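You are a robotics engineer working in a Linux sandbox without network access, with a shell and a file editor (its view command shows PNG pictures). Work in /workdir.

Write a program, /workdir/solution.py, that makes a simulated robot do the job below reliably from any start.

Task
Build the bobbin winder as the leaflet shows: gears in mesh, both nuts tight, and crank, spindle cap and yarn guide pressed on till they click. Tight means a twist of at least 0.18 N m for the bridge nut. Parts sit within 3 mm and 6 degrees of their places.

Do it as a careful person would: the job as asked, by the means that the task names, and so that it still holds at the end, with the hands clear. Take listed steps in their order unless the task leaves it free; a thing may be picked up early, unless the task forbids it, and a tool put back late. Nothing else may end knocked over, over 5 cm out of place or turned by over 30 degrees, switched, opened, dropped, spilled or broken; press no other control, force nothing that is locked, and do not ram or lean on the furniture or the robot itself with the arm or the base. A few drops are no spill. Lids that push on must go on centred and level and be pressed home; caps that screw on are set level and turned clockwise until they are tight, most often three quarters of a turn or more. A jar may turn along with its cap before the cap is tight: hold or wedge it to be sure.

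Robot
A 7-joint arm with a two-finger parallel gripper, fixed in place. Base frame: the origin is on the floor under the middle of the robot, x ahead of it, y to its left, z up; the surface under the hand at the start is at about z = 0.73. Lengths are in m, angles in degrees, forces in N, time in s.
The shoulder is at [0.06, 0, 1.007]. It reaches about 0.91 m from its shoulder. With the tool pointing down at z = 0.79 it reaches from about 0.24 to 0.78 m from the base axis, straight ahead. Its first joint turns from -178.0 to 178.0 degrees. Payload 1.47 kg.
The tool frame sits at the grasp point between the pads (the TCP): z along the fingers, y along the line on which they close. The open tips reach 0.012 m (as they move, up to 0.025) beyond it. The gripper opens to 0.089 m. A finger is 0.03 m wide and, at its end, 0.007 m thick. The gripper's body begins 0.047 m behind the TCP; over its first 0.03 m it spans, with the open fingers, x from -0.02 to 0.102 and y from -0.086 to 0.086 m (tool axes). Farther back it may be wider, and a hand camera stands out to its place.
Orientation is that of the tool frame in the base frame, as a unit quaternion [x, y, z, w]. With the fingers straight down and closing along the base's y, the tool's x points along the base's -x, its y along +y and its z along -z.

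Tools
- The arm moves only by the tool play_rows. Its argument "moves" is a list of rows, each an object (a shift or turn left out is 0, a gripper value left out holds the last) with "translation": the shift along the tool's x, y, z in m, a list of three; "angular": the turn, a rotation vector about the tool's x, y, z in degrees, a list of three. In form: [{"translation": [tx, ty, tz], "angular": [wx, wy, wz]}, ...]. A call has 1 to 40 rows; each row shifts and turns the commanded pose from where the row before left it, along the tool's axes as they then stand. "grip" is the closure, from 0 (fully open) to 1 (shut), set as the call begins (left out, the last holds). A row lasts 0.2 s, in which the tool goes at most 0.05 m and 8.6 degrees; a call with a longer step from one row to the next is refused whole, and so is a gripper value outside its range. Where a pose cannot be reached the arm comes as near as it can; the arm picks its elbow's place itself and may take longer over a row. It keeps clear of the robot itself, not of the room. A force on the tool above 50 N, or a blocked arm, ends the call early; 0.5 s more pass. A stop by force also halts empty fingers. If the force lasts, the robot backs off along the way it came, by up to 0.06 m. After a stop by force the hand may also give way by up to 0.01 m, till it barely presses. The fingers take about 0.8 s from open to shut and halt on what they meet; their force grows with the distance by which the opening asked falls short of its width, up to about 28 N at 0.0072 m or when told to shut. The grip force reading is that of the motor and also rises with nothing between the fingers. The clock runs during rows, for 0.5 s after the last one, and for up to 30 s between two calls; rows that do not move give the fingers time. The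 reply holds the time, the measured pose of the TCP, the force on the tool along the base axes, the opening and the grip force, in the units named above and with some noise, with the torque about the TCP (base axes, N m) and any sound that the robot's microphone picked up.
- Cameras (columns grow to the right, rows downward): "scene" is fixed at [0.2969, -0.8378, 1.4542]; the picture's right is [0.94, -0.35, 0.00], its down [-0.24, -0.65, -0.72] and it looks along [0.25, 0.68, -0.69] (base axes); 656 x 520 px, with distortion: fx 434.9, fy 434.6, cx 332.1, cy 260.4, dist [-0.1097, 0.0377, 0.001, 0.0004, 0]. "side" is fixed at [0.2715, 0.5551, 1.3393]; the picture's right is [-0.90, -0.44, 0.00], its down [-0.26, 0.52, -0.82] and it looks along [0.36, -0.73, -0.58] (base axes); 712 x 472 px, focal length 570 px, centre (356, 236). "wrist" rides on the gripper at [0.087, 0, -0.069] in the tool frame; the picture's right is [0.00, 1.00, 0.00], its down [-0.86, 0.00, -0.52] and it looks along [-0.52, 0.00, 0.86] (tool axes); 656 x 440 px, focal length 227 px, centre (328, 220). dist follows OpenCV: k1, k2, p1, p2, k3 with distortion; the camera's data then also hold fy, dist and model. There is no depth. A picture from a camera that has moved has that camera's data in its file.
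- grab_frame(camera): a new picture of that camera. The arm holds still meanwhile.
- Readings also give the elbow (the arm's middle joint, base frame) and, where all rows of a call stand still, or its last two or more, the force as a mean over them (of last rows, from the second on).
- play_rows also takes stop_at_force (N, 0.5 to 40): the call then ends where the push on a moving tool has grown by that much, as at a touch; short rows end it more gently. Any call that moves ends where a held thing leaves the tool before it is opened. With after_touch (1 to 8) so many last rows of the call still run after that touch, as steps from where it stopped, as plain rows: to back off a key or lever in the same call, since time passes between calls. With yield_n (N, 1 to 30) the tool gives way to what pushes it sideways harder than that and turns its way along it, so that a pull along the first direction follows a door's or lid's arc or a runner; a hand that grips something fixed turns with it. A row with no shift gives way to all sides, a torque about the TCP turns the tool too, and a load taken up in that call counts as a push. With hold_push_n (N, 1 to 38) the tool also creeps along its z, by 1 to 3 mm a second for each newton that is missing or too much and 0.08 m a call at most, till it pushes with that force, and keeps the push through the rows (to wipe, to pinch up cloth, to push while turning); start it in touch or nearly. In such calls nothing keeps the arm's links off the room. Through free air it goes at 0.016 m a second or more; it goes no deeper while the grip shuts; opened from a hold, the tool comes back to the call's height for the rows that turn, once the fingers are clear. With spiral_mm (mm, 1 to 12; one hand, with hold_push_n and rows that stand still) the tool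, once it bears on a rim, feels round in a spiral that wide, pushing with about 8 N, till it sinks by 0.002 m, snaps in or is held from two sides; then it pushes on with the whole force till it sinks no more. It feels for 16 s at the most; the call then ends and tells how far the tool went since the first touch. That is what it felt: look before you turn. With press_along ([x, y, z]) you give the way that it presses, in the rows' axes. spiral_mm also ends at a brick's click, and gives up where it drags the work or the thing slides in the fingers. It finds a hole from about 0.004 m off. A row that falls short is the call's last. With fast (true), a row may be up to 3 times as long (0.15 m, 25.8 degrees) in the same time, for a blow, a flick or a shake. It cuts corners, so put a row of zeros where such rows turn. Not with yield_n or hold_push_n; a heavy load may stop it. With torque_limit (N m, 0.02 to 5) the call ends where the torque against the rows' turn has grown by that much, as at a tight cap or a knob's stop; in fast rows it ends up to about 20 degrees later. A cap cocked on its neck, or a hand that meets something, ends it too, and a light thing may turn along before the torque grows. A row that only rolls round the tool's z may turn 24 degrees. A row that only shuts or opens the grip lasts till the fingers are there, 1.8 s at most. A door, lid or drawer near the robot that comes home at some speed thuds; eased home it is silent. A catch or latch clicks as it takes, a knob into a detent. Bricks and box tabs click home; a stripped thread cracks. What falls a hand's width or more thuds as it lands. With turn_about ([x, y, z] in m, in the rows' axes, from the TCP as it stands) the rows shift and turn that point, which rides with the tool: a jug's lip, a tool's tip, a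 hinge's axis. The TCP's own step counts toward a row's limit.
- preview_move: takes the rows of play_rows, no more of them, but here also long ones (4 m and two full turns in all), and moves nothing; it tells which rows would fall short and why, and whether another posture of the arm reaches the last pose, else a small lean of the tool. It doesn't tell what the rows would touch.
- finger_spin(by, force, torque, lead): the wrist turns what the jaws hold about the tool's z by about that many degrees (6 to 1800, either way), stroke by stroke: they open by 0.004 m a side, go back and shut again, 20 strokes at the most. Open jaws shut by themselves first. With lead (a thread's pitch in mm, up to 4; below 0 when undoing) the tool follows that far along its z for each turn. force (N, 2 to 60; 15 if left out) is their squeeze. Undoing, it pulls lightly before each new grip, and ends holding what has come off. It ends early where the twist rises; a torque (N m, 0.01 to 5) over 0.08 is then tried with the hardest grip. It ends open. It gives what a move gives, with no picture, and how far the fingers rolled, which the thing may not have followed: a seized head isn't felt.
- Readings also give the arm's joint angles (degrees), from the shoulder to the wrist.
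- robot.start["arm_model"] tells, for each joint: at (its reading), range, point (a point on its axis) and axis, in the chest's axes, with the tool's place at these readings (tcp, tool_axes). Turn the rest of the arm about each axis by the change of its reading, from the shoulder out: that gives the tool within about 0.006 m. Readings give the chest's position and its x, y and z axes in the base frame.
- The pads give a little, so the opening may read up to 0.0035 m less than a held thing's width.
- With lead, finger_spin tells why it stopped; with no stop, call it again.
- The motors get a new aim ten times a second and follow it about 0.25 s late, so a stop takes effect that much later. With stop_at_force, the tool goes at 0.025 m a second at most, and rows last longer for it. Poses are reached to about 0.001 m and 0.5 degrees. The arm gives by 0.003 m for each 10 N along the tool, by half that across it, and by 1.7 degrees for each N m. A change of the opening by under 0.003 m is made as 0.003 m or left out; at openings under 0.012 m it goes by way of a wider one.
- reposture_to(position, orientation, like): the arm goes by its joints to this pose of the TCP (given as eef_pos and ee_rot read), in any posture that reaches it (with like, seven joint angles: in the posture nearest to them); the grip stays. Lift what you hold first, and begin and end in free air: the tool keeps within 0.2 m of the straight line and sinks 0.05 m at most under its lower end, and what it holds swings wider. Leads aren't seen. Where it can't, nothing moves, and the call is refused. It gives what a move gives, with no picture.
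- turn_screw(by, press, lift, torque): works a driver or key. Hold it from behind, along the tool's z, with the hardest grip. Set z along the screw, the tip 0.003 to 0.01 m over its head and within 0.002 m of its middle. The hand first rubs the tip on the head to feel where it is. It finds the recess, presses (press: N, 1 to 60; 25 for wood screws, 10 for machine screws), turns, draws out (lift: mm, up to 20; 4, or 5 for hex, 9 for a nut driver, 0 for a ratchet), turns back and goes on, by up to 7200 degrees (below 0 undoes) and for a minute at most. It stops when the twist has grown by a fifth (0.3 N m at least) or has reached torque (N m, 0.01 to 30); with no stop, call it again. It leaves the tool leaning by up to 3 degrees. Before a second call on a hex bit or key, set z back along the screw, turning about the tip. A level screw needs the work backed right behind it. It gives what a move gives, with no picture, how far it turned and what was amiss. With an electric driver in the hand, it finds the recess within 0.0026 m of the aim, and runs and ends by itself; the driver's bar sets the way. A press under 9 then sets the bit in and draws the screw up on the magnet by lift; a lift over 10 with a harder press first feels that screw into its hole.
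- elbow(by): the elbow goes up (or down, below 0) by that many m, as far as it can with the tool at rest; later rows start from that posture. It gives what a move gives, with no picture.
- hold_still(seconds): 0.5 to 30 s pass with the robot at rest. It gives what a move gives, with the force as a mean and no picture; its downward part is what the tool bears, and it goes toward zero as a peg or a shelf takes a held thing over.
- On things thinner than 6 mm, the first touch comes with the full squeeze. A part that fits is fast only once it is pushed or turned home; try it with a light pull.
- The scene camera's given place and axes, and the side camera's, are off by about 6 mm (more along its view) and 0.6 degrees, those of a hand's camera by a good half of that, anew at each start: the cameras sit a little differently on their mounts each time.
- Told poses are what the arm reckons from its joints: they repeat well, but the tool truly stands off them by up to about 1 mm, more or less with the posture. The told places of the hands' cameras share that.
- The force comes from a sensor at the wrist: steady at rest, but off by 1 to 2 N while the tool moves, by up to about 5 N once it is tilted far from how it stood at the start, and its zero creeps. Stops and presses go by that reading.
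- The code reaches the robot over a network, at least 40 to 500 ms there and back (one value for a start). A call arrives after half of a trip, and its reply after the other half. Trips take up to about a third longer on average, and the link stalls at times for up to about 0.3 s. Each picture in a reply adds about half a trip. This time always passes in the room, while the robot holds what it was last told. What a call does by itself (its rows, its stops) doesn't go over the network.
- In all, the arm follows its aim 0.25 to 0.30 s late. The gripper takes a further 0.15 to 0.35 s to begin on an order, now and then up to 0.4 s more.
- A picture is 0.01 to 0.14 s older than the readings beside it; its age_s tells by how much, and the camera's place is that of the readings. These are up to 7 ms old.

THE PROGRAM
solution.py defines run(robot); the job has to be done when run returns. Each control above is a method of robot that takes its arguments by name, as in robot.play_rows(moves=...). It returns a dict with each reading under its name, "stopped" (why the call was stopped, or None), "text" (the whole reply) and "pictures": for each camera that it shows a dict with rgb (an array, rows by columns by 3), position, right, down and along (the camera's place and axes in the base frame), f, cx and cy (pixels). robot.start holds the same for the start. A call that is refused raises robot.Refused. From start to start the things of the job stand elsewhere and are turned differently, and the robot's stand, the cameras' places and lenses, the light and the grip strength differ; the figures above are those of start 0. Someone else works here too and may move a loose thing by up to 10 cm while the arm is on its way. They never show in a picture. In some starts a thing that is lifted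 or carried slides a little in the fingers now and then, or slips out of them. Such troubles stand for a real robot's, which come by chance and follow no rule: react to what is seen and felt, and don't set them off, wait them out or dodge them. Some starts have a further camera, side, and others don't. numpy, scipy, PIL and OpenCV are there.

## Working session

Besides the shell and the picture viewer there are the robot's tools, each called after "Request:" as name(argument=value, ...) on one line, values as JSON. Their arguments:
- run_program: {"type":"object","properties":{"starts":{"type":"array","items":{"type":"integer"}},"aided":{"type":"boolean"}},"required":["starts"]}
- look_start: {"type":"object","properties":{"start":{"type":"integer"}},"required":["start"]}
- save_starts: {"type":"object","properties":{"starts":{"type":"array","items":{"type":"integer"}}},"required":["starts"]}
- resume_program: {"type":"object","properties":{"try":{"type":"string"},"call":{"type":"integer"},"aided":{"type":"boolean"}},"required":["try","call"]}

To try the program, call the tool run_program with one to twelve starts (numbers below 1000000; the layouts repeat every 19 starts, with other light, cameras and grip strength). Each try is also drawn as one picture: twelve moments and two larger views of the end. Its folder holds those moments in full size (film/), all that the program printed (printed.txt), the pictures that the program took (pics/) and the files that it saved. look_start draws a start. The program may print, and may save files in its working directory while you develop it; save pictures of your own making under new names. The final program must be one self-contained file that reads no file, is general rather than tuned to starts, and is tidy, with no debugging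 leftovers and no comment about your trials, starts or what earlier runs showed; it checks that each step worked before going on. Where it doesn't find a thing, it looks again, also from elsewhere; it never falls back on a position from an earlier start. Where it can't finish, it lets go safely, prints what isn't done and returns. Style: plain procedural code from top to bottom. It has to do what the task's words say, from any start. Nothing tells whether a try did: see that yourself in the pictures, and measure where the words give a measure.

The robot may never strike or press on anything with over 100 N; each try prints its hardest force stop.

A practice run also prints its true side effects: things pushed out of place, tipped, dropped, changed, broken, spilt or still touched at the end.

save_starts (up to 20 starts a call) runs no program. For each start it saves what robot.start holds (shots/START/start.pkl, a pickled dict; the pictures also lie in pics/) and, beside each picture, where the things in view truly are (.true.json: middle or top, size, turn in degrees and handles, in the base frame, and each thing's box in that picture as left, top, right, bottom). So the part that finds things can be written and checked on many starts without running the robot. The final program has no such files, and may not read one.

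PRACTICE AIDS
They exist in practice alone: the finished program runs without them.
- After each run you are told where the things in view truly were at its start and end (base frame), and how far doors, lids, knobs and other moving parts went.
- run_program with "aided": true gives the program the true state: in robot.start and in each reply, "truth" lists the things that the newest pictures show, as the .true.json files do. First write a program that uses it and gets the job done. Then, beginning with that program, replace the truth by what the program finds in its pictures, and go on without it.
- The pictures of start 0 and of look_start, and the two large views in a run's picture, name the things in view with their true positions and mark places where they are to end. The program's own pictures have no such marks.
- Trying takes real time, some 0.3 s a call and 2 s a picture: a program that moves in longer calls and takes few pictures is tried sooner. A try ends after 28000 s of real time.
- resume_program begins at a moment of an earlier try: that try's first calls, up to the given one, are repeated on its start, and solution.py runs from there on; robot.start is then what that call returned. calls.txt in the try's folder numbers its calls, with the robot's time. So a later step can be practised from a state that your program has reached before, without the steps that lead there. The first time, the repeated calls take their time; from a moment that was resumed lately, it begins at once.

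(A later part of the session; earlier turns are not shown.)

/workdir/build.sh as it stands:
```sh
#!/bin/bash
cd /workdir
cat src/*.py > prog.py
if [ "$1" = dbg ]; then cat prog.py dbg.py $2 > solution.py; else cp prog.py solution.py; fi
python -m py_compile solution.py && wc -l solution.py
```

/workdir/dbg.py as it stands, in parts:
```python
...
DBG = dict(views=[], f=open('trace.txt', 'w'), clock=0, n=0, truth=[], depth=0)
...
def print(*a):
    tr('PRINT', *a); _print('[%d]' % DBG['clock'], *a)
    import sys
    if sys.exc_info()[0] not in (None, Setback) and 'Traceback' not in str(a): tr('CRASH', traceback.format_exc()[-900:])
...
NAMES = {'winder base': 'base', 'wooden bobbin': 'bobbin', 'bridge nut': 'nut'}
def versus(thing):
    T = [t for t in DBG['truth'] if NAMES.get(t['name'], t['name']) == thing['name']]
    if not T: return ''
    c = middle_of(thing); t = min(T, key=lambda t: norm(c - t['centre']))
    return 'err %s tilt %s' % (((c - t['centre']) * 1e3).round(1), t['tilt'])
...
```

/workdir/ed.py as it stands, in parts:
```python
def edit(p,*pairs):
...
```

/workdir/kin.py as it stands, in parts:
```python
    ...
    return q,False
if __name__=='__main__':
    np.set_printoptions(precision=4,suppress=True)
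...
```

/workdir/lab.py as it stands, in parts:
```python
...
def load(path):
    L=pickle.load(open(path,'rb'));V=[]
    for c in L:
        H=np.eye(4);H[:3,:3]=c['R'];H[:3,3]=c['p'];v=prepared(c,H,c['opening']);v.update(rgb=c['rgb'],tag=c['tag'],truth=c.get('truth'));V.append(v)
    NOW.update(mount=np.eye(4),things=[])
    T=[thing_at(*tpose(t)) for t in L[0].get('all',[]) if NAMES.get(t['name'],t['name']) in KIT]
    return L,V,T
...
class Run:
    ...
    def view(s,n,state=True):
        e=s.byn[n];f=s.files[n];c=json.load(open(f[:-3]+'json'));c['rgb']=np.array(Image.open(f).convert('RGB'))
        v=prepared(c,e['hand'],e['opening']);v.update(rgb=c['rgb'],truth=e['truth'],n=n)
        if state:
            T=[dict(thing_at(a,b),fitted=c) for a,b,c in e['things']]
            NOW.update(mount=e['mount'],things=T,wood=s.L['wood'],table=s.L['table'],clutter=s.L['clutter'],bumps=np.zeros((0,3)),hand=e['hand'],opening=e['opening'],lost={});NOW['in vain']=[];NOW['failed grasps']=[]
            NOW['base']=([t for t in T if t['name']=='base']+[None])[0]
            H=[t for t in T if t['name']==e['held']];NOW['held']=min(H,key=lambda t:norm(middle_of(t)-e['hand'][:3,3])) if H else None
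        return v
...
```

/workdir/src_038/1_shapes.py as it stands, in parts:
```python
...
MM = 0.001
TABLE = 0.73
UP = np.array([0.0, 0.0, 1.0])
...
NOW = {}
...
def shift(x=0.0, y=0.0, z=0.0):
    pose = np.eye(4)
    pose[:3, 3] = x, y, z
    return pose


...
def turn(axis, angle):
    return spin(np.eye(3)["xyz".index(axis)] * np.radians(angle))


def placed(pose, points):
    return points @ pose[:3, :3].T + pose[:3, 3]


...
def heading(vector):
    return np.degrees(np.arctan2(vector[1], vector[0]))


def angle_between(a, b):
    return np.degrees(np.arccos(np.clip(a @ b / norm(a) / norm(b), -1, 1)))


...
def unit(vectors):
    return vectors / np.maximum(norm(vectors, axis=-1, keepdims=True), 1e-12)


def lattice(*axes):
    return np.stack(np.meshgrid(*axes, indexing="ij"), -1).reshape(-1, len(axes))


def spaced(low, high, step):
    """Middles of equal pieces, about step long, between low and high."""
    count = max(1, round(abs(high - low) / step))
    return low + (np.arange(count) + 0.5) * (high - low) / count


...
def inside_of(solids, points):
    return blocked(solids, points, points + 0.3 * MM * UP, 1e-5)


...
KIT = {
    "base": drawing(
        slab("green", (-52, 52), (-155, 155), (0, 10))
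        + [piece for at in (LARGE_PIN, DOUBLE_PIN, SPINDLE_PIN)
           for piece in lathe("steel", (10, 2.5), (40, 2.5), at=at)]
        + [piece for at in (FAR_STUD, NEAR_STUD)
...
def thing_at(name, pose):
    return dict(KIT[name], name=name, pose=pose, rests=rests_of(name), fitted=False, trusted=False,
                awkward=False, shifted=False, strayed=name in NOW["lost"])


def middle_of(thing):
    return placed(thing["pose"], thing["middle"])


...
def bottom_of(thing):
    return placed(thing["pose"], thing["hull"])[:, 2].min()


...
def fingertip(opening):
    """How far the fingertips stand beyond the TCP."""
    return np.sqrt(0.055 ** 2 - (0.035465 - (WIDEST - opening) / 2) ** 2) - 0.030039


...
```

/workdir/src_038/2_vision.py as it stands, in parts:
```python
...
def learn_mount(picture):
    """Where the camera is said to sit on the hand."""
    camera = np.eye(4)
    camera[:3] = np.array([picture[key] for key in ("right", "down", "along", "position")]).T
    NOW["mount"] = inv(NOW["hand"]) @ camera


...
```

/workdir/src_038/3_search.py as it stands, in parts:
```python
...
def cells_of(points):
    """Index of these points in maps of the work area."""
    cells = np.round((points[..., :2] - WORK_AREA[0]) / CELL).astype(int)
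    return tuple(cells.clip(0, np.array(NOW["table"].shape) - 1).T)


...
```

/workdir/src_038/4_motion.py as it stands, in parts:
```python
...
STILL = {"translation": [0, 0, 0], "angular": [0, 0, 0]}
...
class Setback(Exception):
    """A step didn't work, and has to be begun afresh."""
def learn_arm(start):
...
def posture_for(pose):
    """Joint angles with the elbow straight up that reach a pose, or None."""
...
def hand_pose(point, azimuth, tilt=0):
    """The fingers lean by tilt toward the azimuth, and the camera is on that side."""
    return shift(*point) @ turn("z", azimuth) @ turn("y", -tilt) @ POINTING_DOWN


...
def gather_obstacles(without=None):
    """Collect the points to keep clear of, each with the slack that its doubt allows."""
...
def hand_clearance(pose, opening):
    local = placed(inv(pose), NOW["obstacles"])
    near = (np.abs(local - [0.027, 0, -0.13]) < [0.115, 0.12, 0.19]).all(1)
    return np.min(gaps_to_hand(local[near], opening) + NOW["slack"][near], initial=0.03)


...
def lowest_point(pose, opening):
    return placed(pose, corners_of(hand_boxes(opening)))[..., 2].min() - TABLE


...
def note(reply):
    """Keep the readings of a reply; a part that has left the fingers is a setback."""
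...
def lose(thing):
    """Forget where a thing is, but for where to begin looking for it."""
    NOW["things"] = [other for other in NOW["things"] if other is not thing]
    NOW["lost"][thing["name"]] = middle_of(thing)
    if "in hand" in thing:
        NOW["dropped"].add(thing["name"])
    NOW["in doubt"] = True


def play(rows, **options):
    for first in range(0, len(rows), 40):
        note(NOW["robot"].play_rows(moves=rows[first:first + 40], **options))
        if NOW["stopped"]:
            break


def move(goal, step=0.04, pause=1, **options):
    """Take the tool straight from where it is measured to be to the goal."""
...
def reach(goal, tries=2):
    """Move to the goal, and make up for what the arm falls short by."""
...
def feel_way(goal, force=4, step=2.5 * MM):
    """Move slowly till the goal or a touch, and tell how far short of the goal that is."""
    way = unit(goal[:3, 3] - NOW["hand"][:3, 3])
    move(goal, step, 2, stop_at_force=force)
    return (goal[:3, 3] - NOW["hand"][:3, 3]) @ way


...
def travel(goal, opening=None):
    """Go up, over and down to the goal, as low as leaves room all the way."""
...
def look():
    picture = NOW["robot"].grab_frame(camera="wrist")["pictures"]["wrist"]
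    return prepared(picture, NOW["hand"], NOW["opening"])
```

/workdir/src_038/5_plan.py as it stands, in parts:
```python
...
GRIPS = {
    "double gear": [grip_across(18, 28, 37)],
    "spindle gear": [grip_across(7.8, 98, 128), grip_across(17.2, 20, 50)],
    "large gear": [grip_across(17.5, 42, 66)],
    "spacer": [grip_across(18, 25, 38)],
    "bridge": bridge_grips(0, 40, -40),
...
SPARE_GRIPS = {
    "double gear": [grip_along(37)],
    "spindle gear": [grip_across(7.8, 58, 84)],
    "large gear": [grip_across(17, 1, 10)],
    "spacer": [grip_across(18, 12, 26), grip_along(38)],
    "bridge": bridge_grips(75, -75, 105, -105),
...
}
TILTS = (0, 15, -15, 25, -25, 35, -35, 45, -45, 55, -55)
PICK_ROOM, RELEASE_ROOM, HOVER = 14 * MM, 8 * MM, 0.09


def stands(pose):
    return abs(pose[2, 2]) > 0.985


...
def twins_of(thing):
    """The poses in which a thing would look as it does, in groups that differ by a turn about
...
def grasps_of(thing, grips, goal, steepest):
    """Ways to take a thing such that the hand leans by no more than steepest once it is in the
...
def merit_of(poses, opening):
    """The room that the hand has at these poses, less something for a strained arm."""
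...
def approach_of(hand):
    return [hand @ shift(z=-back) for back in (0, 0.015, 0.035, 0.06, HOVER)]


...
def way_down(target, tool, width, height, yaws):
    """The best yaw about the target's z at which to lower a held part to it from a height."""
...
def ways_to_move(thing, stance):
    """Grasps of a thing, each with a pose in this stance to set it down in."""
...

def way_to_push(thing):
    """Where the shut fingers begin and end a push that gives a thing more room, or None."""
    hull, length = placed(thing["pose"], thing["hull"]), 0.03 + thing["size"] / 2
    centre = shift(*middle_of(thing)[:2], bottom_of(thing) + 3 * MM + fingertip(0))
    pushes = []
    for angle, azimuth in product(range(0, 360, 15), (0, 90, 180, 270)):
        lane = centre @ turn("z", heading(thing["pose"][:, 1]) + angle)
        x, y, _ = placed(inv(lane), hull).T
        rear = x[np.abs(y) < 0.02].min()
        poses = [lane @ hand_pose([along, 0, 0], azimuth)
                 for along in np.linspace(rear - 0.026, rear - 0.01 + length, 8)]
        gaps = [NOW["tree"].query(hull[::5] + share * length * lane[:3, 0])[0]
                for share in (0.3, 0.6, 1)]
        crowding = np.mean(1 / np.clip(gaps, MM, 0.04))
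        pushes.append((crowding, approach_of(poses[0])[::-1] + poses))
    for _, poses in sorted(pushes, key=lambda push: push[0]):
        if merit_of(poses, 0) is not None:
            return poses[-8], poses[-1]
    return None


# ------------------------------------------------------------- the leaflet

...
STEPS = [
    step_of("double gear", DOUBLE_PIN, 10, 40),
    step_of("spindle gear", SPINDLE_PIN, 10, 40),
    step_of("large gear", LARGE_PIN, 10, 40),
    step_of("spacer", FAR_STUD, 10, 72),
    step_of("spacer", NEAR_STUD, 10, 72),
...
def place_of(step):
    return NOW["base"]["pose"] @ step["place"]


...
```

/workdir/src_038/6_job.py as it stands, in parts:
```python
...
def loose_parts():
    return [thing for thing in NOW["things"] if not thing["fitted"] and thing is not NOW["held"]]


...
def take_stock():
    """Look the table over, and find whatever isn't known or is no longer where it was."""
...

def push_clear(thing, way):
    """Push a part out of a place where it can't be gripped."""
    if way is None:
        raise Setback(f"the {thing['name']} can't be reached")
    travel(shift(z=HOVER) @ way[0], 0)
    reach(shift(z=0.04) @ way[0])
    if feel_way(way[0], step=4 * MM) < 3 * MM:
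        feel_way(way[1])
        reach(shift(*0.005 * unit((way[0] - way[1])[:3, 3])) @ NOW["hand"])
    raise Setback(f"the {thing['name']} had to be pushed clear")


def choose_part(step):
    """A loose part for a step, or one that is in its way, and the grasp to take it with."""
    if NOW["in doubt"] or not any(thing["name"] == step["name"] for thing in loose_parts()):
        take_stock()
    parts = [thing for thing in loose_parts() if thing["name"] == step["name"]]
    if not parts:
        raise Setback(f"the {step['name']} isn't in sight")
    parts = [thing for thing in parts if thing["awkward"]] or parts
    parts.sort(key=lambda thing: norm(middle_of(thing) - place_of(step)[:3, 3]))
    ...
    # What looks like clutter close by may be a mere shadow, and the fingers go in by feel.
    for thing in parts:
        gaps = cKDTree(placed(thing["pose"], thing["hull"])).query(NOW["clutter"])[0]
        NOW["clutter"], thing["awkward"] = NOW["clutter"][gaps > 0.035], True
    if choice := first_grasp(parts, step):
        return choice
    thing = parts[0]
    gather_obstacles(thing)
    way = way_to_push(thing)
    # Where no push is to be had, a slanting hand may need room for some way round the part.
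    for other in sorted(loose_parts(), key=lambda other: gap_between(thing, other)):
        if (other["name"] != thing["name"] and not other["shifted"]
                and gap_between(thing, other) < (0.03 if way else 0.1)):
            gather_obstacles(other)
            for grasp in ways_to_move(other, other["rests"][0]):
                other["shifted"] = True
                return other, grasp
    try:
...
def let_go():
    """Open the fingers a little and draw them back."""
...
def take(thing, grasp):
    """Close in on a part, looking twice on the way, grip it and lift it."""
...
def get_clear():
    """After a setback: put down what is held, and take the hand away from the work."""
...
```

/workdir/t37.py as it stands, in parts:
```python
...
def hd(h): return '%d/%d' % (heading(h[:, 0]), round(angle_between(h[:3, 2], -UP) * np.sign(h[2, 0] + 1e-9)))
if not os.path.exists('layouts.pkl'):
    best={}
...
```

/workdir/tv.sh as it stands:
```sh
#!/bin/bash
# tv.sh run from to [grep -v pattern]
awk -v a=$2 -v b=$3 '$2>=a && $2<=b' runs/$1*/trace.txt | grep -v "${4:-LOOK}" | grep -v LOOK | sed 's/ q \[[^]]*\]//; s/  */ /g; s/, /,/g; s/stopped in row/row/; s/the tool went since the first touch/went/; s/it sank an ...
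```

```bash
cd /workdir && cat > t41.py <<'E'
# coverage of parts fallen on the winder: python t41.py first last [names...]
import lab
from lab import *
best=pickle.load(open('layouts.pkl','rb'))
def stock(): raise Setback('stock')
def pc(t,w): raise Setback('push' if w else 'NONE')
lab.take_stock=stock;lab.push_clear=pc
def scene(seed,names=None):
    rng=np.random.default_rng(seed);s=rng.choice(list(best));e=best[s];learn_arm(e['start'])
    T=[thing_at(a,b) for a,b in e['things']]
    for t in T: t['fitted']=t['name'] in('base','leaflet')
    base=[t for t in T if t['name']=='base'][0]
    C=e['clutter'];C=C[cKDTree(np.vstack([placed(t['pose'],t['hull']) for t in T])).query(C)[0]>0.03] if len(C) else C
    NOW.update({'things':T,'base':base,'held':None,'clutter':C,'table':e['table'],'failed grasps':[],'in doubt':False,'dropped':set()})
    ks=[k for k,st in enumerate(STEPS) if (st['name'] in names if names else k in(3,4) or k>5)]
    k=rng.choice(ks)
    for st in STEPS[:k]:
        t=[t for t in T if t['name']==st['name'] and not t['fitted']][0];t.update(pose=place_of(st),fitted=True)
    st=STEPS[k];old=[t for t in T if t['name']==st['name'] and not t['fitted']][0];T[:]=[t for t in T if t is not old]
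    NOW['dropped'].add(st['name'])
    fixed=[t for t in T if t['fitted'] and t['name']!='leaflet']
    F=np.vstack([placed(t['pose'],t['hull']) for t in fixed]);F=F[F[:,2]>TABLE+.0105];tree=cKDTree(F)
    tp=st['place'][:2,3]
    while 1:
        rests=KIT[st['name']]['rests'];rest=rests[rng.integers(len(rests))]
        if st['name'] in('bobbin','spacer'): rest=rests[1]
        p=np.r_[rng.uniform(-.05,.05),rng.uniform(-.153,.153)]
        if norm(p-tp)>.09: continue
        t=thing_at(st['name'],base['pose']@shift(*p,.01)@turn('z',rng.uniform(0,360))@rest);t.update(awkward=True,strayed=True)
        H=placed(t['pose'],t['hull'])
        if tree.query(H)[0].min()>1.3*MM and not any(inside_of(o['solids'],placed(inv(o['pose']),H+UP*.001)).any() for o in fixed): break
    T.append(t)
    return s,k,st,t,p
if __name__=='__main__':
  for seed in range(int(sys.argv[1]),int(sys.argv[2])):
    s,k,st,t,p=scene(seed,sys.argv[3:]);t0=time.time()
    try:
        o,g=choose_part(st);r='grasp' if o is t else 'other'
    except Setback as err: r=str(err)
    print(seed,'L%d'%s,k,st['name'].replace(' ','_'),r,(p*1e3).round(),'up %d'%angle_between(t['pose'][:3,2],UP),'yaw %d'%heading(t['pose'][:,2] if not stands(t['pose']) else t['pose'][:,0]),'%.0fs'%(time.time()-t0),flush=True)
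E
(timeout 560 python t41.py 0 60 > v/c0.txt 2>&1 &  timeout 560 python t41.py 60 120 > v/c1.txt 2>&1; wait); cat v/c0.txt v/c1.txt | awk '{print $4,$5}' | sort | uniq -c; cat v/c0.txt v/c1.txt | grep -v grasp
```

```text
      5 bobbin grasp
      9 crank grasp
      5 drive_collar grasp
      5 nut NONE
      5 nut grasp
      8 spacer grasp
      1 spindle_cap NONE
      2 spindle_cap grasp
      1 spindle_cap other
      3 tension_disc NONE
      2 tension_disc grasp
      4 tension_weight NONE
      1 tension_weight grasp
      2 yarn_guide NONE
      5 yarn_guide grasp
      1 yarn_guide push
0 L12 11 spindle_cap NONE [ 29. -80.] up 90 yaw -44 10s
4 L2 14 tension_weight NONE [ 27. -95.] up 90 yaw 165 10s
5 L1 12 tension_disc NONE [ 37. -83.] up 0 yaw -37 92s
8 L2 7 nut NONE [ 37. -33.] up 180 yaw -22 33s
9 L17 13 yarn_guide NONE [ 28. -56.] up 89 yaw -106 18s
10 L3 14 tension_weight NONE [  43. -109.] up 90 yaw -91 10s
12 L0 6 nut NONE [-38. 121.] up 180 yaw 129 24s
13 L5 13 yarn_guide push [  11. -152.] up 89 yaw -32 10s
15 L5 11 spindle_cap other [   7. -108.] up 180 yaw 78 49s
20 L12 7 nut NONE [-23. -61.] up 180 yaw -153 24s
30 L9 6 nut NONE [ 40. 131.] up 180 yaw -95 26s
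66 L5 14 tension_weight NONE [-39. -94.] up 90 yaw 20 11s
72 L4 13 yarn_guide NONE [-43. -96.] up 89 yaw -169 16s
75 L1 6 nut NONE [ 25. 131.] up 0 yaw -18 85s
77 L8 12 tension_disc NONE [-34. -49.] up 0 yaw 127 88s
79 L9 14 tension_weight NONE [  -2. -119.] up 90 yaw -140 8s
80 L5 12 tension_disc NONE [-31. -90.] up 0 yaw 79 75s
```

```bash
cd /workdir; md5sum solution.py; diff -r src src_038 && echo same; pgrep -af "t41" ; wc -l v/c0.txt v/c1.txt
```

```text
e373b688820cb50ee1f1a88a090c1d78  solution.py
same
  37 v/c0.txt
  22 v/c1.txt
  59 total
```

```bash
cd /workdir && cat > t42.py <<'E'
import lab,t41
from lab import *
def anygrasp(t,margin,rooms):
    grips=GRIPS[t['name']]+SPARE_GRIPS[t['name']]
    G=grasps_of(t,grips,shift(z=.02)@t['pose']@np.eye(4) if 0 else shift(0,0,-bottom_of(t)+.007)@shift(*-middle_of(t)[:2])@twins_of(t)[0][0],80)
    best=(-9,)
    for g in G:
        h=g['twin']@g['tool']
        for room in rooms:
            m=9
            for p in approach_of(h)[:4]:
                m=min(m,hand_clearance(p,g['width']+room))
                if m<best[0]: break
            if m>best[0] and posture_for(h) is not None: best=(m,room,round(heading(h[:,0])),round(angle_between(h[:3,2],-UP)))
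    return len(G),round(best[0]*1e3,1),best[1:]
for seed in map(int,sys.argv[1:]):
    s,k,st,t,p=t41.scene(seed);gather_obstacles(t);t0=time.time()
    print(seed,st['name'],(p*1e3).round(),'up %d'%angle_between(t['pose'][:3,2],UP),anygrasp(t,0,[.007]),anygrasp(t,0,[.004]),'%.0fs'%(time.time()-t0),flush=True)
E
(timeout 560 python t42.py 0 4 5 8 9 10 12 20 > v/c0.txt 2>&1 &  timeout 560 python t42.py 30 66 72 75 77 79 80 13 > v/c1.txt 2>&1; wait); cat v/c0.txt v/c1.txt
```

```text
0 spindle cap [ 29. -80.] up 90 (168, np.float64(0.5), (0.007, -44, 15)) (168, np.float64(0.5), (0.004, -44, 15)) 5s
4 tension weight [ 27. -95.] up 90 (184, np.float64(-4.8), (0.007, 76, 15)) (184, np.float64(-5.2), (0.004, 76, 15)) 6s
5 tension disc [ 37. -83.] up 0 (1056, np.float64(3.4), (0.007, -8, 25)) (1056, np.float64(3.5), (0.004, -8, 25)) 23s
8 nut [ 37. -33.] up 180 (720, np.float64(0.7), (0.007, 158, 0)) (720, np.float64(0.7), (0.004, 158, 0)) 15s
9 yarn guide [ 28. -56.] up 89 (160, np.float64(-4.5), (0.007, -17, 25)) (160, np.float64(-5.0), (0.004, -17, 25)) 5s
10 tension weight [  43. -109.] up 90 (184, np.float64(0.2), (0.007, -2, 15)) (184, np.float64(1.1), (0.004, -2, 15)) 4s
12 nut [-38. 121.] up 180 (720, np.float64(2.8), (0.007, -21, 0)) (720, np.float64(2.6), (0.004, -21, 0)) 12s
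20 nut [-23. -61.] up 180 (720, np.float64(-1.2), (0.007, -4, 55)) (720, np.float64(-1.2), (0.004, -4, 55)) 13s
30 nut [ 40. 131.] up 180 (720, np.float64(2.8), (0.007, 9, 15)) (720, np.float64(2.6), (0.004, 9, 15)) 14s
66 tension weight [-39. -94.] up 90 (184, np.float64(-3.7), (0.007, -69, 15)) (184, np.float64(-3.4), (0.004, -69, 15)) 5s
72 yarn guide [-43. -96.] up 89 (160, np.float64(1.1), (0.007, 10, 15)) (160, np.float64(1.6), (0.004, 10, 15)) 5s
75 nut [ 25. 131.] up 0 (1392, np.float64(-0.5), (0.007, 11, 0)) (1392, np.float64(-0.5), (0.004, 11, 0)) 20s
77 tension disc [-34. -49.] up 0 (1056, np.float64(3.4), (0.007, 7, 45)) (1056, np.float64(3.6), (0.004, 7, 45)) 30s
79 tension weight [  -2. -119.] up 90 (184, np.float64(-2.4), (0.007, 39, 0)) (184, np.float64(-3.2), (0.004, 39, 15)) 4s
80 tension disc [-31. -90.] up 0 (1056, np.float64(0.4), (0.007, -146, 15)) (1056, np.float64(-0.5), (0.004, -146, 15)) 24s
13 yarn guide [  11. -152.] up 89 (160, np.float64(0.6), (0.007, -32, 25)) (160, np.float64(0.6), (0.004, -32, 25)) 3s
```

```bash
cd /workdir && cat > exp_drag.py <<'E'

def true_of(name, near):
    look()
    T = [t for t in DBG['truth'] if NAMES.get(t['name'], t['name']) == name]
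    t = min(T, key=lambda t: norm(np.array(t['centre']) - near), default=None)
    return t and (np.array(t['centre']), t['tilt'], t['yaw'])
def rel(p): return (placed(inv(NOW['base']['pose']), p) * 1e3).round(1)
def trial(name, rest, yaw, az, tilt, lean, depth, way):
    take_stock() if NOW['in doubt'] else 0
    thing = [t for t in loose_parts() if t['name'] == name][0]
    gather_obstacles(thing); thing['awkward'] = False
    stance = KIT[name]['rests'][rest]
    grasp = next(ways_to_move(thing, stance))
    take(thing, grasp)
    target = NOW['base']['pose'] @ shift(-0.028, -0.04, 0.01) @ turn('z', yaw) @ stance
    gather_obstacles()
    d = way_down(target, inv(thing['in hand']), thing['width'], 0.03, (0, 180) if rest else range(0, 360, 30))
    travel(shift(z=0.025) @ d['hand']); feel_way(shift(z=-7 * MM) @ d['hand'], 3, 2 * MM); let_go()['pose'] = d['pose']
    c = true_of(name, middle_of(thing))
    thing['pose'] = shift(*(c[0] - middle_of(thing))) @ thing['pose']
    top = np.r_[c[0][:2], placed(thing['pose'], thing['hull'])[:, 2].max()]
    R = hand_pose([0, 0, 0], az, tilt) @ turn('x', lean)
    tips = placed(R, lattice([-.015, 0, .015], [-.007, 0, .007], [fingertip(0)]))
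    low = tips[tips[:, 2] < tips[:, 2].min() + 1e-4].mean(0)
    hand = shift(*(top - low)) @ R
    travel(shift(z=0.03) @ hand, 0); reach(shift(z=0.008) @ hand)
    short = feel_way(shift(z=-5 * MM) @ hand, 3, 1.5 * MM)
    a = NOW['hand']
    step = placed(turn('z', way), np.array([0.05, 0, 0]))
    move(shift(z=-depth * MM) @ a, 1 * MM, 2)
    move(shift(*step) @ shift(z=-depth * MM) @ a, 3 * MM, 2, stop_at_force=12)
    b = NOW['hand']; st = NOW['stopped']
    move(shift(z=0.07) @ b, 0.012); play([STILL] * 5)
    e = true_of(name, middle_of(thing))
    print('DRAG', name, rest, yaw, 'az/tilt/lean', az, tilt, lean, 'depth', depth, 'way', way, 'short %.1f' % (short * 1e3), 'hand moved', ((b - a)[:3, 3] * 1e3).round(1), st and st[:30], 'part', rel(c[0]), c[1], '->', e and (rel(e[0]), e[1]), 'base', versus(NOW['base']))
    lose(thing)
def _run(robot):
    NOW.update({"robot": robot, "things": [], "held": None, "base": None, "lost": {}, "surveys": 0, "needed": None,
                "in vain": [], "failed grasps": [], "in doubt": True, "clicked": False,
                "dropped": set(), "grip": None, "clutter": np.zeros((0, 3))})
    learn_arm(robot.start); note(robot.start); learn_mount(robot.start["pictures"]["wrist"])
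    move(shift(z=.03) @ NOW['hand'])
    k = int(abs(robot.start['eef_pos'][0]) * 1e4) % 2
    for args in ([('nut', 0, 0, 0, 0, 0, 1, 180), ('tension disc', 0, 0, 0, 40, 0, 1, 180), ('tension weight', 1, 0, 0, 25, 0, 1, 180), ('yarn guide', 0, 90, 0, 40, 0, 1, 180), ('drive collar', 0, 0, 90, 0, 25, 2, 180), ('spindle cap', 1, 90, 0, 40, 0, 1, 180)]):
        try:
            NOW['needed'] = args[0]; trial(*args)
        except Exception as e:
            print('ERR', args, repr(e)); get_clear()
E
./build.sh dbg exp_drag.py
```

```text
2134 solution.py
```

Request:
run_program(starts=[114,122], aided=true)

```text
start 114: the program ran to its end; ended at 656 s after 399 calls; force stops 0; side effects: none; picture: runs/042_start114/film.png
truly, at the start (base frame, m): spindle gear middle [0.881, 0.115, 0.8], turned -85.0 degrees; double gear middle [0.657, 0.035, 0.748], turned 17.0 degrees; large gear middle [0.547, 0.18, 0.77], turned -1.0 degrees; spacer middle [0.743, -0.128, 0.749], turned 8.0 degrees; spacer middle [0.452, -0.125, 0.749], turned -8.0 degrees; bridge middle [0.677, -0.188, 0.735], turned 85.0 degrees; drive collar middle [0.614, -0.414, 0.736], turned -91.0 degrees; wooden bobbin middle [0.548, -0.513, 0.763], turned 70.0 degrees; tension disc middle [0.43, -0.558, 0.734], turned 52.0 degrees; tension weight middle [0.496, -0.396, 0.739], turned 40.0 degrees; bridge nut middle [0.424, -0.194, 0.736], turned 1.0 degrees; bridge nut middle [0.368, -0.32, 0.736], turned -118.0 degrees; crank middle [0.382, -0.426, 0.741], turned 22.0 degrees; spindle cap middle [0.56, -0.459, 0.739], turned -166.0 degrees; yarn guide middle [0.639, -0.496, 0.738], turned 14.0 degrees; winder base middle [0.563, -0.19, 0.766], turned -90.0 degrees
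truly, at the end (base frame, m): spindle gear middle [0.881, 0.115, 0.8], turned -85.0 degrees; double gear middle [0.657, 0.035, 0.748], turned 17.0 degrees; large gear middle [0.547, 0.18, 0.77], turned -1.0 degrees; spacer middle [0.743, -0.128, 0.749], turned 8.0 degrees; spacer middle [0.452, -0.125, 0.749], turned -8.0 degrees; bridge middle [0.677, -0.188, 0.735], turned 85.0 degrees; drive collar middle [0.449, -0.352, 0.736], turned -106.0 degrees; wooden bobbin middle [0.548, -0.513, 0.763], turned 70.0 degrees; tension disc middle [0.511, -0.23, 0.745], turned 57.0 degrees; tension weight middle [0.267, -0.549, 0.739], turned -34.0 degrees; bridge nut middle [0.483, -0.232, 0.736], turned -2.0 degrees; bridge nut middle [0.368, -0.32, 0.736], turned -118.0 degrees; crank middle [0.382, -0.426, 0.741], turned 22.0 degrees; spindle cap middle [0.272, -0.453, 0.741], turned 164.0 degrees; yarn guide middle [0.495, -0.264, 0.745], turned 137.0 degrees; winder base middle [0.563, -0.19, 0.766], turned -90.0 degrees
[136] DRAG nut 0 0 az/tilt/lean 0 0 0 depth 1 way 180 short 4.7 hand moved [-51.3   0.1  -2.4] None part [-26.3 -42.1  16. ] 0 -> (array([-62.3, -42. ,   9. ]), 23) base err [-0.8  1.1 -0.3] tilt 0
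[247] DRAG tension disc 0 0 az/tilt/lean 0 40 0 depth 1 way 180 short 5.4 hand moved [-51.    0.   -1.2] None part [-27.3 -41.1  14. ] 0 -> (array([-51.3, -41. ,  15. ]), 32) base err [-0.8  1.1 -0.3] tilt 0
[324] ERR ('tension weight', 1, 0, 0, 25, 0, 1, 180) TypeError("'NoneType' object is not subscriptable")
[449] DRAG yarn guide 0 90 az/tilt/lean 0 40 0 depth 1 way 180 short 2.9 hand moved [-50.1   0.2  -1.6] None part [-61.3 -75.   16. ] 104 -> (array([-67.3, -75. ,  15. ]), 102) base err [-0.8  1.1 -0.3] tilt 0
[549] ERR ('drive collar', 0, 0, 90, 0, 25, 2, 180) TypeError("'NoneType' object is not subscriptable")
[640] ERR ('spindle cap', 1, 90, 0, 40, 0, 1, 180) TypeError("'NoneType' object is not subscriptable")

start 122: the program ran to its end; ended at 498 s after 325 calls; force stops 0; side effects: none; picture: runs/042_start122/film.png
truly, at the start (base frame, m): spindle gear middle [0.474, 0.406, 0.8], turned 82.0 degrees; double gear middle [0.362, 0.128, 0.748], turned -32.0 degrees; large gear middle [0.593, 0.293, 0.768], turned -85.0 degrees; spacer middle [0.701, 0.271, 0.749], turned -157.0 degrees; spacer middle [0.676, 0.432, 0.749], turned -76.0 degrees; bridge middle [0.7, 0.045, 0.735], turned -98.0 degrees; drive collar middle [0.463, -0.359, 0.736], turned 3.0 degrees; wooden bobbin middle [0.405, 0.01, 0.763], turned 5.0 degrees; tension disc middle [0.751, -0.342, 0.734], turned -97.0 degrees; tension weight middle [0.382, -0.439, 0.739], turned 13.0 degrees; bridge nut middle [0.713, -0.242, 0.736], turned 107.0 degrees; bridge nut middle [0.337, -0.381, 0.736], turned -68.0 degrees; crank middle [0.683, -0.442, 0.741], turned 34.0 degrees; spindle cap middle [0.615, -0.464, 0.739], turned -49.0 degrees; yarn guide middle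 [0.591, -0.315, 0.738], turned -101.0 degrees
truly, at the end (base frame, m): 
[127] DRAG nut 0 0 az/tilt/lean 0 0 0 depth 1 way 180 short 5.3 hand moved [-49.4   0.4  -3.1] None part [-27.3 -39.7  16. ] 0 -> (array([-62.3, -39.6,   9. ]), 24) base err [ 0.2  0.7 -0.3] tilt 0
[199] ERR ('tension disc', 0, 0, 0, 40, 0, 1, 180) TypeError("'NoneType' object is not subscriptable")
[259] One view is left out: the arm refused a move (it found no way there; nothing moved).
[282] ERR ('tension weight', 1, 0, 0, 25, 0, 1, 180) TypeError("'NoneType' object is not subscriptable")
[381] ERR ('yarn guide', 0, 90, 0, 40, 0, 1, 180) TypeError("'NoneType' object is not subscriptable")
[400] ERR ('drive collar', 0, 0, 90, 0, 25, 2, 180) TypeError("'NoneType' object is not subscriptable")
[482] ERR ('spindle cap', 1, 90, 0, 40, 0, 1, 180) TypeError("'NoneType' object is not subscriptable")
```

```bash
cd /workdir && ./build.sh && md5sum solution.py; grep -A3 CRASH runs/042_start122/trace.txt | cut -c1-200 | head -30;  grep -B2 -A12 CRASH runs/042_start114/trace.txt | grep -E "line [0-9]+, in trial" -A1 | cut -c1-200; W=190 ./tv.sh 042_start114 120 137; W=190 ./tv.sh 042_start114 232 248
```

```text
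2005 solution.py
e373b688820cb50ee1f1a88a090c1d78  solution.py
 125  199.6  CRASH Traceback (most recent call last):
  File "solution.py", line 2132, in _run
    NOW['needed'] = args[0]; trial(*args)
                             ~~~~~^^^^^^^
--
 181  282.8  CRASH Traceback (most recent call last):
  File "solution.py", line 2132, in _run
    NOW['needed'] = args[0]; trial(*args)
                             ~~~~~^^^^^^^
--
 247  381.2  CRASH Traceback (most recent call last):
  File "solution.py", line 2132, in _run
    NOW['needed'] = args[0]; trial(*args)
                             ~~~~~^^^^^^^
--
 259  400.9  CRASH Traceback (most recent call last):
  File "solution.py", line 2132, in _run
    NOW['needed'] = args[0]; trial(*args)
                             ~~~~~^^^^^^^
--
 315  482.8  CRASH Traceback (most recent call last):
  File "solution.py", line 2132, in _run
    NOW['needed'] = args[0]; trial(*args)
                             ~~~~~^^^^^^^
  File "solution.py", line 2104, in trial
    travel(shift(z=0.025) @ d['hand']); feel_way(shift(z=-7 * MM) @ d['hand'], 3, 2 * MM); let_go()['pose'] = d['pose']
--
  File "solution.py", line 2104, in trial
    travel(shift(z=0.025) @ d['hand']); feel_way(shift(z=-7 * MM) @ d['hand'], 3, 2 * MM); let_go()['pose'] = d['pose']
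--
  File "solution.py", line 2104, in trial
    travel(shift(z=0.025) @ d['hand']); feel_way(shift(z=-7 * MM) @ d['hand'], 3, 2 * MM); let_go()['pose'] = d['pose']
 63 120.9 . repo 0 p [0.5358,-0.231,0.8474] F [-0.2,-0.2,0.0] Tz 0.0 o 0.0 g 22.8 
 64 122.4 . play 4 p [0.5359,-0.2306,0.8066] F [-0.1,-0.3,0.2] Tz 0.0 o 0.0 g 23.0 
 65 123.9 . play 4 p [0.5365,-0.2314,0.784] F [-0.2,-0.3,0.2] Tz 0.0 o 0.0 g 22.5 
 66 126.3 . play 11 stop_a=3 p [0.5356,-0.2317,0.7759] F [-0.5,-0.1,0.7] Tz 0.0 o 0.0 g 22.4 row 9: touch
 66 126.3 FEEL_WAY -> short 4.7 (2s)
 67 127.8 . play 4 p [0.5358,-0.2318,0.7759] F [-0.9,-0.4,2.8] Tz 0.0 o 0.0 g 22.7 
 68 132.3 . play 19 stop_a=12 p [0.4843,-0.2316,0.7735] F [0.0,-0.1,-0.1] Tz 0.0 o 0.0 g 22.6 
 69 134.4 . play 7 p [0.4841,-0.2319,0.844] F [0.0,-0.3,0.1] Tz -0.01 o 0.0 g 22.9 
 70 136.1 . play 5 p [0.4841,-0.2318,0.8438] F [0.0,-0.3,0.0] Tz -0.01 o 0.0 g 22.9 
 71 136.1 PRINT DRAG nut 0 0 az/tilt/lean 0 0 0 depth 1 way 180 short 4.7 hand moved [-51.3 0.1 -2.4] None part [-26.3 -42.1 16. ] 0 -> (array([-62.3,-42. ,9. ]),23) base err [-0.8 1.1 -0.3]
 71 136.1 TAKE_STOCK ['nut']
 134 232.5 . play 4 p [0.5308,-0.2309,0.806] F [-0.5,0.0,-0.1] Tz -0.01 o 0.0 g 22.6 
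 135 233.9 . play 4 p [0.5314,-0.2296,0.7843] F [-0.2,0.0,0.1] Tz -0.01 o 0.0 g 22.5 
 136 235.2 . play 3 p [0.5307,-0.2304,0.7856] F [-0.2,-0.2,0.0] Tz 0.01 o 0.0 g 23.0 
 137 237.6 . play 12 stop_a=3 p [0.5311,-0.2302,0.7771] F [-0.3,0.0,0.1] Tz 0.0 o 0.0 g 22.7 row 8: touch
 137 237.6 FEEL_WAY -> short 5.4 (2s)
 138 239.1 . play 4 p [0.5312,-0.2302,0.777] F [-0.1,-0.1,2.4] Tz 0.0 o 0.0 g 22.5 
 139 243.6 . play 19 stop_a=12 p [0.4801,-0.2302,0.7759] F [-0.2,-0.1,0.1] Tz -0.01 o 0.0 g 22.5 
 140 245.7 . play 7 p [0.4798,-0.2301,0.8454] F [-0.3,0.0,-0.1] Tz -0.01 o 0.0 g 22.9 
 141 247.4 . play 5 p [0.4799,-0.2302,0.8454] F [-0.4,0.0,-0.2] Tz -0.01 o 0.0 g 22.8 
 142 247.4 PRINT DRAG tension disc 0 0 az/tilt/lean 0 40 0 depth 1 way 180 short 5.4 hand moved [-51. 0. -1.2] None part [-27.3 -41.1 14. ] 0 -> (array([-51.3,-41. ,15. ]),32) base err [-0.8
 142 247.4 TAKE_STOCK ['tension disc']
```

```bash
cd /workdir && cat ed.py && python - <<'E'
from ed import edit
edit('src/5_plan.py', ('def way_to_push(thing):', '# ------------------------------------------------------------- the leaflet'), '''def lanes_of(thing):
    """Level shifts of a thing, first those that rub least and give it most room within reach."""
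    hull, tops = placed(thing["pose"], thing["hull"][::5]), NOW["obstacles"][:, 2]
    walls = cKDTree(NOW["obstacles"][tops > bottom_of(thing) + 3 * MM])

    def hindrance(lane):
        path = hull + np.linspace(0.15, 1, 7)[:, None, None] * lane
        end = middle_of(thing) + lane
        return (np.mean(MM / NOW["tree"].query(path)[0].clip(MM, 0.04))
                + 5 * np.mean(walls.query(path)[0] < 2 * MM)
                + 2 * max(0, norm((end - NOW["shoulder"])[:2]) - 0.72)
                + (NOW["table"][cells_of(end)] < 0.04))

    along = (0.03 + thing["size"] / 2) * unit(np.cross(thing["pose"][:3, 1], UP))
    return sorted((placed(turn("z", angle), along) for angle in range(0, 360, 15)), key=hindrance)


def pushes_along(thing, lane):
    """Where the shut fingers may begin and end a push from behind a thing."""
    centre = (shift(*middle_of(thing)[:2], bottom_of(thing) + 3 * MM + fingertip(0))
              @ turn("z", heading(lane)))
    x, y, _ = placed(inv(centre) @ thing["pose"], thing["hull"]).T
    rear = x[np.abs(y) < 0.02].min()
    return [dict(start=centre @ hand_pose([rear - 0.026, 0, 0], azimuth), on_top=False,
                 lane=lane + 0.016 * unit(lane)) for azimuth in (0, 90, 180, 270)]


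def fingers_on_top(thing):
    """Poses of the shut hand just over a low thing, from which it can be dragged by friction."""
    hull = placed(thing["pose"], thing["hull"])
    if np.ptp(hull[:, 2]) > 1.7 * thing["size"]:
        return []
    off = norm((hull - middle_of(thing))[:, :2], axis=1)
    top = np.r_[middle_of(thing)[:2], hull[off < off.min() + 5 * MM, 2].max() + 2 * MM]
    poses = []
    for (tilt, lean), azimuth in product(LEANS, range(0, 360, 15)):
        axes = hand_pose([0, 0, 0], azimuth, tilt) @ turn("x", lean)
        tips = placed(axes, lattice([-0.015, 0.015], [-0.007, 0.007], [fingertip(0)]))
        pose = shift(*top - tips[tips[:, 2] < tips[:, 2].min() + 0.1 * MM].mean(0)) @ axes
        if lowest_point(pose, 0) > 2 * MM and merit_of(approach_of(pose), 0) is not None:
            poses.append(pose)
    return poses


def way_to_shift(thing):
    """A push or a drag with the shut fingers that gives a thing more room, or None."""
    on_top = fingers_on_top(thing)
    for lane in lanes_of(thing):
        drags = [dict(start=pose, lane=lane, on_top=True) for pose in on_top]
        for way in pushes_along(thing, lane) + drags:
            poses = [shift(*share * way["lane"]) @ way["start"] for share in spaced(0, 1.05, 0.15)]
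            if merit_of(approach_of(way["start"])[::-1] + poses, 0) is not None:
                return way
    return None


''')
edit('src/5_plan.py', 'TILTS = (0, 15, -15, 25, -25, 35, -35, 45, -45, 55, -55)\n', '''TILTS = (0, 15, -15, 25, -25, 35, -35, 45, -45, 55, -55)
LEANS = ((0, 0), (20, 0), (-20, 0), (0, 20), (0, -20), (40, 0), (-40, 0), (0, 40), (0, -40),
         (58, 0), (-58, 0))
''')
edit('src/6_job.py', ('def push_clear(thing, way):', 'def choose_part(step):'), '''def shift_clear(thing, way):
    """Push or drag a part out of a place where it can't be gripped."""
    if way is None:
        raise Setback(f"the {thing['name']} can't be reached")
    start, lane = way["start"], way["lane"]
    travel(start @ shift(z=-HOVER), 0)
    reach(start @ shift(z=-0.04))
    short = feel_way(start @ shift(z=-4 * MM * way["on_top"]), step=4 * MM)
    if way["on_top"] and short < 0.01:
        if feel_way(shift(z=-0.012) @ NOW["hand"], 3, 1.5 * MM) > 2 * MM:
            pressing = shift(z=-MM) @ NOW["hand"]
            move(pressing, MM, 2)
            feel_way(shift(*lane) @ pressing, 7)
        move(shift(z=6 * MM) @ NOW["hand"], 3 * MM)
    elif short < 3 * MM:
        feel_way(shift(*lane) @ start)
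        reach(shift(*-0.005 * unit(lane)) @ NOW["hand"])
    raise Setback(f"the {thing['name']} had to be shifted clear")


''')
edit('src/6_job.py', '    way = way_to_push(thing)\n    # Where no push is to be had,', '    way = way_to_shift(thing)\n    # Where no push or drag is to be had,')
edit('src/6_job.py', '        push_clear(thing, way)', '        shift_clear(thing, way)')
E
grep -n "no push or drag" src/6_job.py | awk '{print length($0)}'
sed -i "s/def pc(t,w): raise Setback('push' if w else 'NONE')/def pc(t,w): raise Setback(('drag' if w['on_top'] else 'push')+' way %d az %d lean %d rub %.2f'%(heading(w['lane']),heading(w['start'][:,0]),angle_between(w['start'][:3,2],-UP),rub(t,w)) if w else 'NONE')\ndef rub(t,w):\n    gather_obstacles(t);W=cKDTree(NOW['obstacles'][NOW['obstacles'][:,2]>bottom_of(t)+3*MM]);H=placed(t['pose'],t['hull']);return max(np.mean(W.query(H+s*w['lane'])[0]<1.5*MM) for s in np.linspace(0,.8,9))/; s/lab.push_clear=pc/lab.shift_clear=pc/" t41.py
cat > t43.py <<'E'
# only the shift planner
import lab,t41
from lab import *
for seed in range(int(sys.argv[1]),int(sys.argv[2])):
    s,k,st,t,p=t41.scene(seed,sys.argv[3:]);gather_obstacles(t);t0=time.time()
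    try: t41.pc(t,way_to_shift(t))
    except Setback as err: r=str(err)
    print(seed,'L%d'%s,k,st['name'].replace(' ','_'),r,(p*1e3).round(),'up %d'%angle_between(t['pose'][:3,2],UP),'yaw %d'%heading(t['pose'][:,2] if not stands(t['pose']) else t['pose'][:,0]),'%.0fs'%(time.time()-t0),flush=True)
E
(timeout 500 python t43.py 0 40 > v/c0.txt 2>&1 &  timeout 500 python t43.py 60 100 > v/c1.txt 2>&1; wait); cat v/c0.txt v/c1.txt
```

```text
def edit(p,*pairs):
    s=open(p).read()
    for a,b in zip(pairs[::2],pairs[1::2]):
        if isinstance(a,tuple):
            i=s.index(a[0]);j=s.index(a[1],i) if a[1] else len(s);s=s[:i]+b+s[j:]
        else:
            assert s.count(a)==1,(p,a,s.count(a));s=s.replace(a,b)
    open(p,'w').write(s)
104
0 L12 11 spindle_cap NONE [ 29. -80.] up 90 yaw -44 5s
1 L17 9 drive_collar NONE [ -22. -104.] up 0 yaw -10 4s
2 L7 6 nut push way -61 az 28 lean 0 rub 0.00 [ 47. 136.] up 90 yaw 88 1s
3 L7 3 spacer NONE [ 16. 132.] up 90 yaw 74 4s
4 L2 14 tension_weight NONE [ 27. -95.] up 90 yaw 165 4s
5 L1 12 tension_disc drag way -7 az 0 lean 19 rub 0.00 [ 37. -83.] up 0 yaw -37 4s
6 L17 9 drive_collar NONE [-45. -90.] up 90 yaw -54 3s
7 L5 10 bobbin drag way 179 az 0 lean 0 rub 0.00 [-47. -97.] up 90 yaw 59 5s
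8 L2 7 nut drag way 7 az 14 lean 19 rub 0.00 [ 37. -33.] up 180 yaw -22 3s
9 L17 13 yarn_guide NONE [ 28. -56.] up 89 yaw -106 5s
10 L3 14 tension_weight drag way -1 az 45 lean 19 rub 0.00 [  43. -109.] up 90 yaw -91 3s
11 L9 4 spacer drag way 139 az 0 lean 0 rub 0.00 [-47. -92.] up 90 yaw 124 4s
12 L0 6 nut drag way 174 az 29 lean 0 rub 0.00 [-38. 121.] up 180 yaw 129 3s
13 L5 13 yarn_guide drag way -92 az 0 lean 0 rub 0.00 [  11. -152.] up 89 yaw -32 5s
14 L9 13 yarn_guide drag way 1 az 105 lean 19 rub 0.00 [ 47. -62.] up 89 yaw 166 5s
15 L5 11 spindle_cap NONE [   7. -108.] up 180 yaw 78 3s
16 L18 10 bobbin drag way 6 az 0 lean 0 rub 0.00 [ 49. -45.] up 90 yaw -98 5s
17 L3 13 yarn_guide drag way -97 az 45 lean 0 rub 0.00 [   0. -146.] up 89 yaw 82 2s
18 L12 8 crank drag way -177 az 0 lean 0 rub 0.00 [-49. 129.] up 90 yaw 137 5s
19 L0 8 crank drag way 179 az 0 lean 0 rub 0.00 [-45. 121.] up 90 yaw -60 5s
20 L12 7 nut NONE [-23. -61.] up 180 yaw -153 3s
21 L13 12 tension_disc drag way -7 az 105 lean 0 rub 0.00 [ 49. -89.] up 0 yaw -52 4s
22 L3 8 crank drag way 151 az 0 lean 0 rub 0.00 [-38. 143.] up 90 yaw -43 4s
23 L6 11 spindle_cap drag way 3 az 90 lean 0 rub 0.00 [ 35. -91.] up 90 yaw 78 3s
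24 L16 7 nut drag way -178 az 45 lean 19 rub 0.00 [-46. -51.] up 0 yaw 136 4s
25 L14 4 spacer drag way 171 az 0 lean 0 rub 0.00 [-38. -84.] up 90 yaw -83 3s
26 L12 9 drive_collar NONE [-30. -74.] up 90 yaw -161 1s
27 L6 11 spindle_cap drag way -174 az -75 lean 39 rub 0.00 [-38. -54.] up 0 yaw -24 3s
28 L1 13 yarn_guide NONE [ -47. -138.] up 89 yaw 118 4s
29 L5 3 spacer drag way 25 az 0 lean 0 rub 0.00 [ 45. 136.] up 90 yaw 115 5s
30 L9 6 nut drag way 9 az 0 lean 0 rub 0.00 [ 40. 131.] up 180 yaw -95 4s
31 L18 13 yarn_guide drag way 2 az 105 lean 19 rub 0.00 [ 48. -61.] up 89 yaw -147 5s
32 L12 4 spacer drag way -172 az 0 lean 0 rub 0.00 [-49. -12.] up 90 yaw -67 4s
33 L12 8 crank drag way 161 az 0 lean 0 rub 0.00 [-48. 134.] up 0 yaw -93 5s
34 L8 3 spacer drag way -3 az 0 lean 0 rub 0.00 [ 50. 126.] up 90 yaw 41 5s
35 L8 7 nut NONE [ -40. -153.] up 90 yaw 163 2s
36 L16 4 spacer drag way -39 az -135 lean 0 rub 0.00 [ 39. -30.] up 90 yaw -114 4s
37 L10 11 spindle_cap NONE [-31. -67.] up 180 yaw 74 4s
38 L11 9 drive_collar NONE [-16. -67.] up 90 yaw -79 1s
39 L4 9 drive_collar drag way -166 az 0 lean 19 rub 0.00 [-36. -59.] up 0 yaw -151 3s
60 L10 7 nut drag way 10 az -149 lean 0 rub 0.00 [ 49. -33.] up 0 yaw 115 6s
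61 L17 8 crank drag way 39 az 0 lean 0 rub 0.00 [ 44. 144.] up 90 yaw 39 6s
62 L17 10 bobbin drag way 170 az 0 lean 0 rub 0.00 [-48. -87.] up 90 yaw 110 6s
63 L17 10 bobbin drag way 170 az 14 lean 0 rub 0.00 [-47. -31.] up 90 yaw 110 7s
64 L14 14 tension_weight drag way 174 az 59 lean 19 rub 0.00 [-43. -56.] up 180 yaw 129 4s
65 L10 3 spacer drag way 95 az 0 lean 0 rub 0.00 [ 31. 146.] up 90 yaw 80 5s
66 L5 14 tension_weight drag way 170 az 90 lean 0 rub 0.00 [-39. -94.] up 90 yaw 20 4s
67 L3 8 crank drag way 169 az 0 lean 0 rub 0.00 [-44. 143.] up 90 yaw 34 5s
68 L14 9 drive_collar NONE [ -32. -103.] up 90 yaw -90 2s
69 L8 10 bobbin NONE [ 33. -66.] up 90 yaw 85 5s
70 L1 8 crank NONE [-21. 149.] up 90 yaw -60 4s
71 L4 6 nut NONE [-46.  94.] up 90 yaw 135 3s
72 L4 13 yarn_guide drag way 175 az 90 lean 0 rub 0.00 [-43. -96.] up 89 yaw -169 4s
73 L7 9 drive_collar drag way -171 az 0 lean 0 rub 0.00 [-38. -98.] up 0 yaw -81 3s
74 L10 13 yarn_guide drag way -90 az 0 lean 0 rub 0.00 [   2. -152.] up 89 yaw -90 4s
75 L1 6 nut NONE [ 25. 131.] up 0 yaw -18 3s
76 L18 12 tension_disc drag way 175 az -30 lean 19 rub 0.00 [-44. -54.] up 0 yaw 100 4s
77 L8 12 tension_disc drag way -172 az -90 lean 39 rub 0.00 [-34. -49.] up 0 yaw 127 4s
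78 L2 8 crank drag way 40 az 0 lean 0 rub 0.00 [ 50. 136.] up 0 yaw -49 5s
79 L9 14 tension_weight NONE [  -2. -119.] up 90 yaw -140 3s
80 L5 12 tension_disc drag way -175 az -90 lean 39 rub 0.00 [-31. -90.] up 0 yaw 79 3s
81 L8 8 crank drag way 167 az 0 lean 0 rub 0.00 [-47. 128.] up 0 yaw 77 4s
82 L2 14 tension_weight drag way 169 az 90 lean 19 rub 0.00 [ -35. -103.] up 0 yaw -85 2s
83 L3 7 nut drag way 178 az 0 lean 0 rub 0.00 [-49. -95.] up 0 yaw -61 4s
84 L1 12 tension_disc drag way -5 az 0 lean 19 rub 0.00 [ 38. -83.] up 0 yaw -95 4s
85 L2 3 spacer drag way 0 az 0 lean 0 rub 0.00 [ 48. 140.] up 90 yaw 74 5s
86 L4 10 bobbin NONE [  3. -64.] up 90 yaw -7 5s
87 L0 10 bobbin drag way -3 az 0 lean 0 rub 0.00 [ 45. -97.] up 90 yaw -63 6s
88 L14 6 nut NONE [-17. 135.] up 90 yaw -7 2s
89 L12 10 bobbin drag way 174 az 0 lean 0 rub 0.00 [-43. -86.] up 90 yaw 114 4s
90 L1 8 crank drag way 60 az 0 lean 0 rub 0.00 [ 46. 144.] up 90 yaw 60 5s
91 L2 7 nut NONE [ 32. -63.] up 90 yaw -59 2s
92 L17 10 bobbin NONE [   7. -101.] up 90 yaw -148 5s
93 L4 14 tension_weight drag way -5 az 14 lean 0 rub 0.00 [  50. -107.] up 90 yaw -110 4s
94 L6 6 nut drag way 172 az 90 lean 0 rub 0.00 [-35. 125.] up 180 yaw 112 2s
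95 L17 9 drive_collar NONE [  -2. -103.] up 90 yaw -79 2s
96 L7 12 tension_disc drag way -6 az -75 lean 19 rub 0.00 [ 41. -82.] up 0 yaw -66 4s
97 L9 11 spindle_cap drag way -172 az 45 lean 19 rub 0.00 [-45. -46.] up 0 yaw -112 4s
98 L15 14 tension_weight drag way -178 az 75 lean 19 rub 0.00 [-43. -64.] up 180 yaw -148 4s
99 L4 9 drive_collar NONE [ 47. -51.] up 90 yaw 85 3s
```

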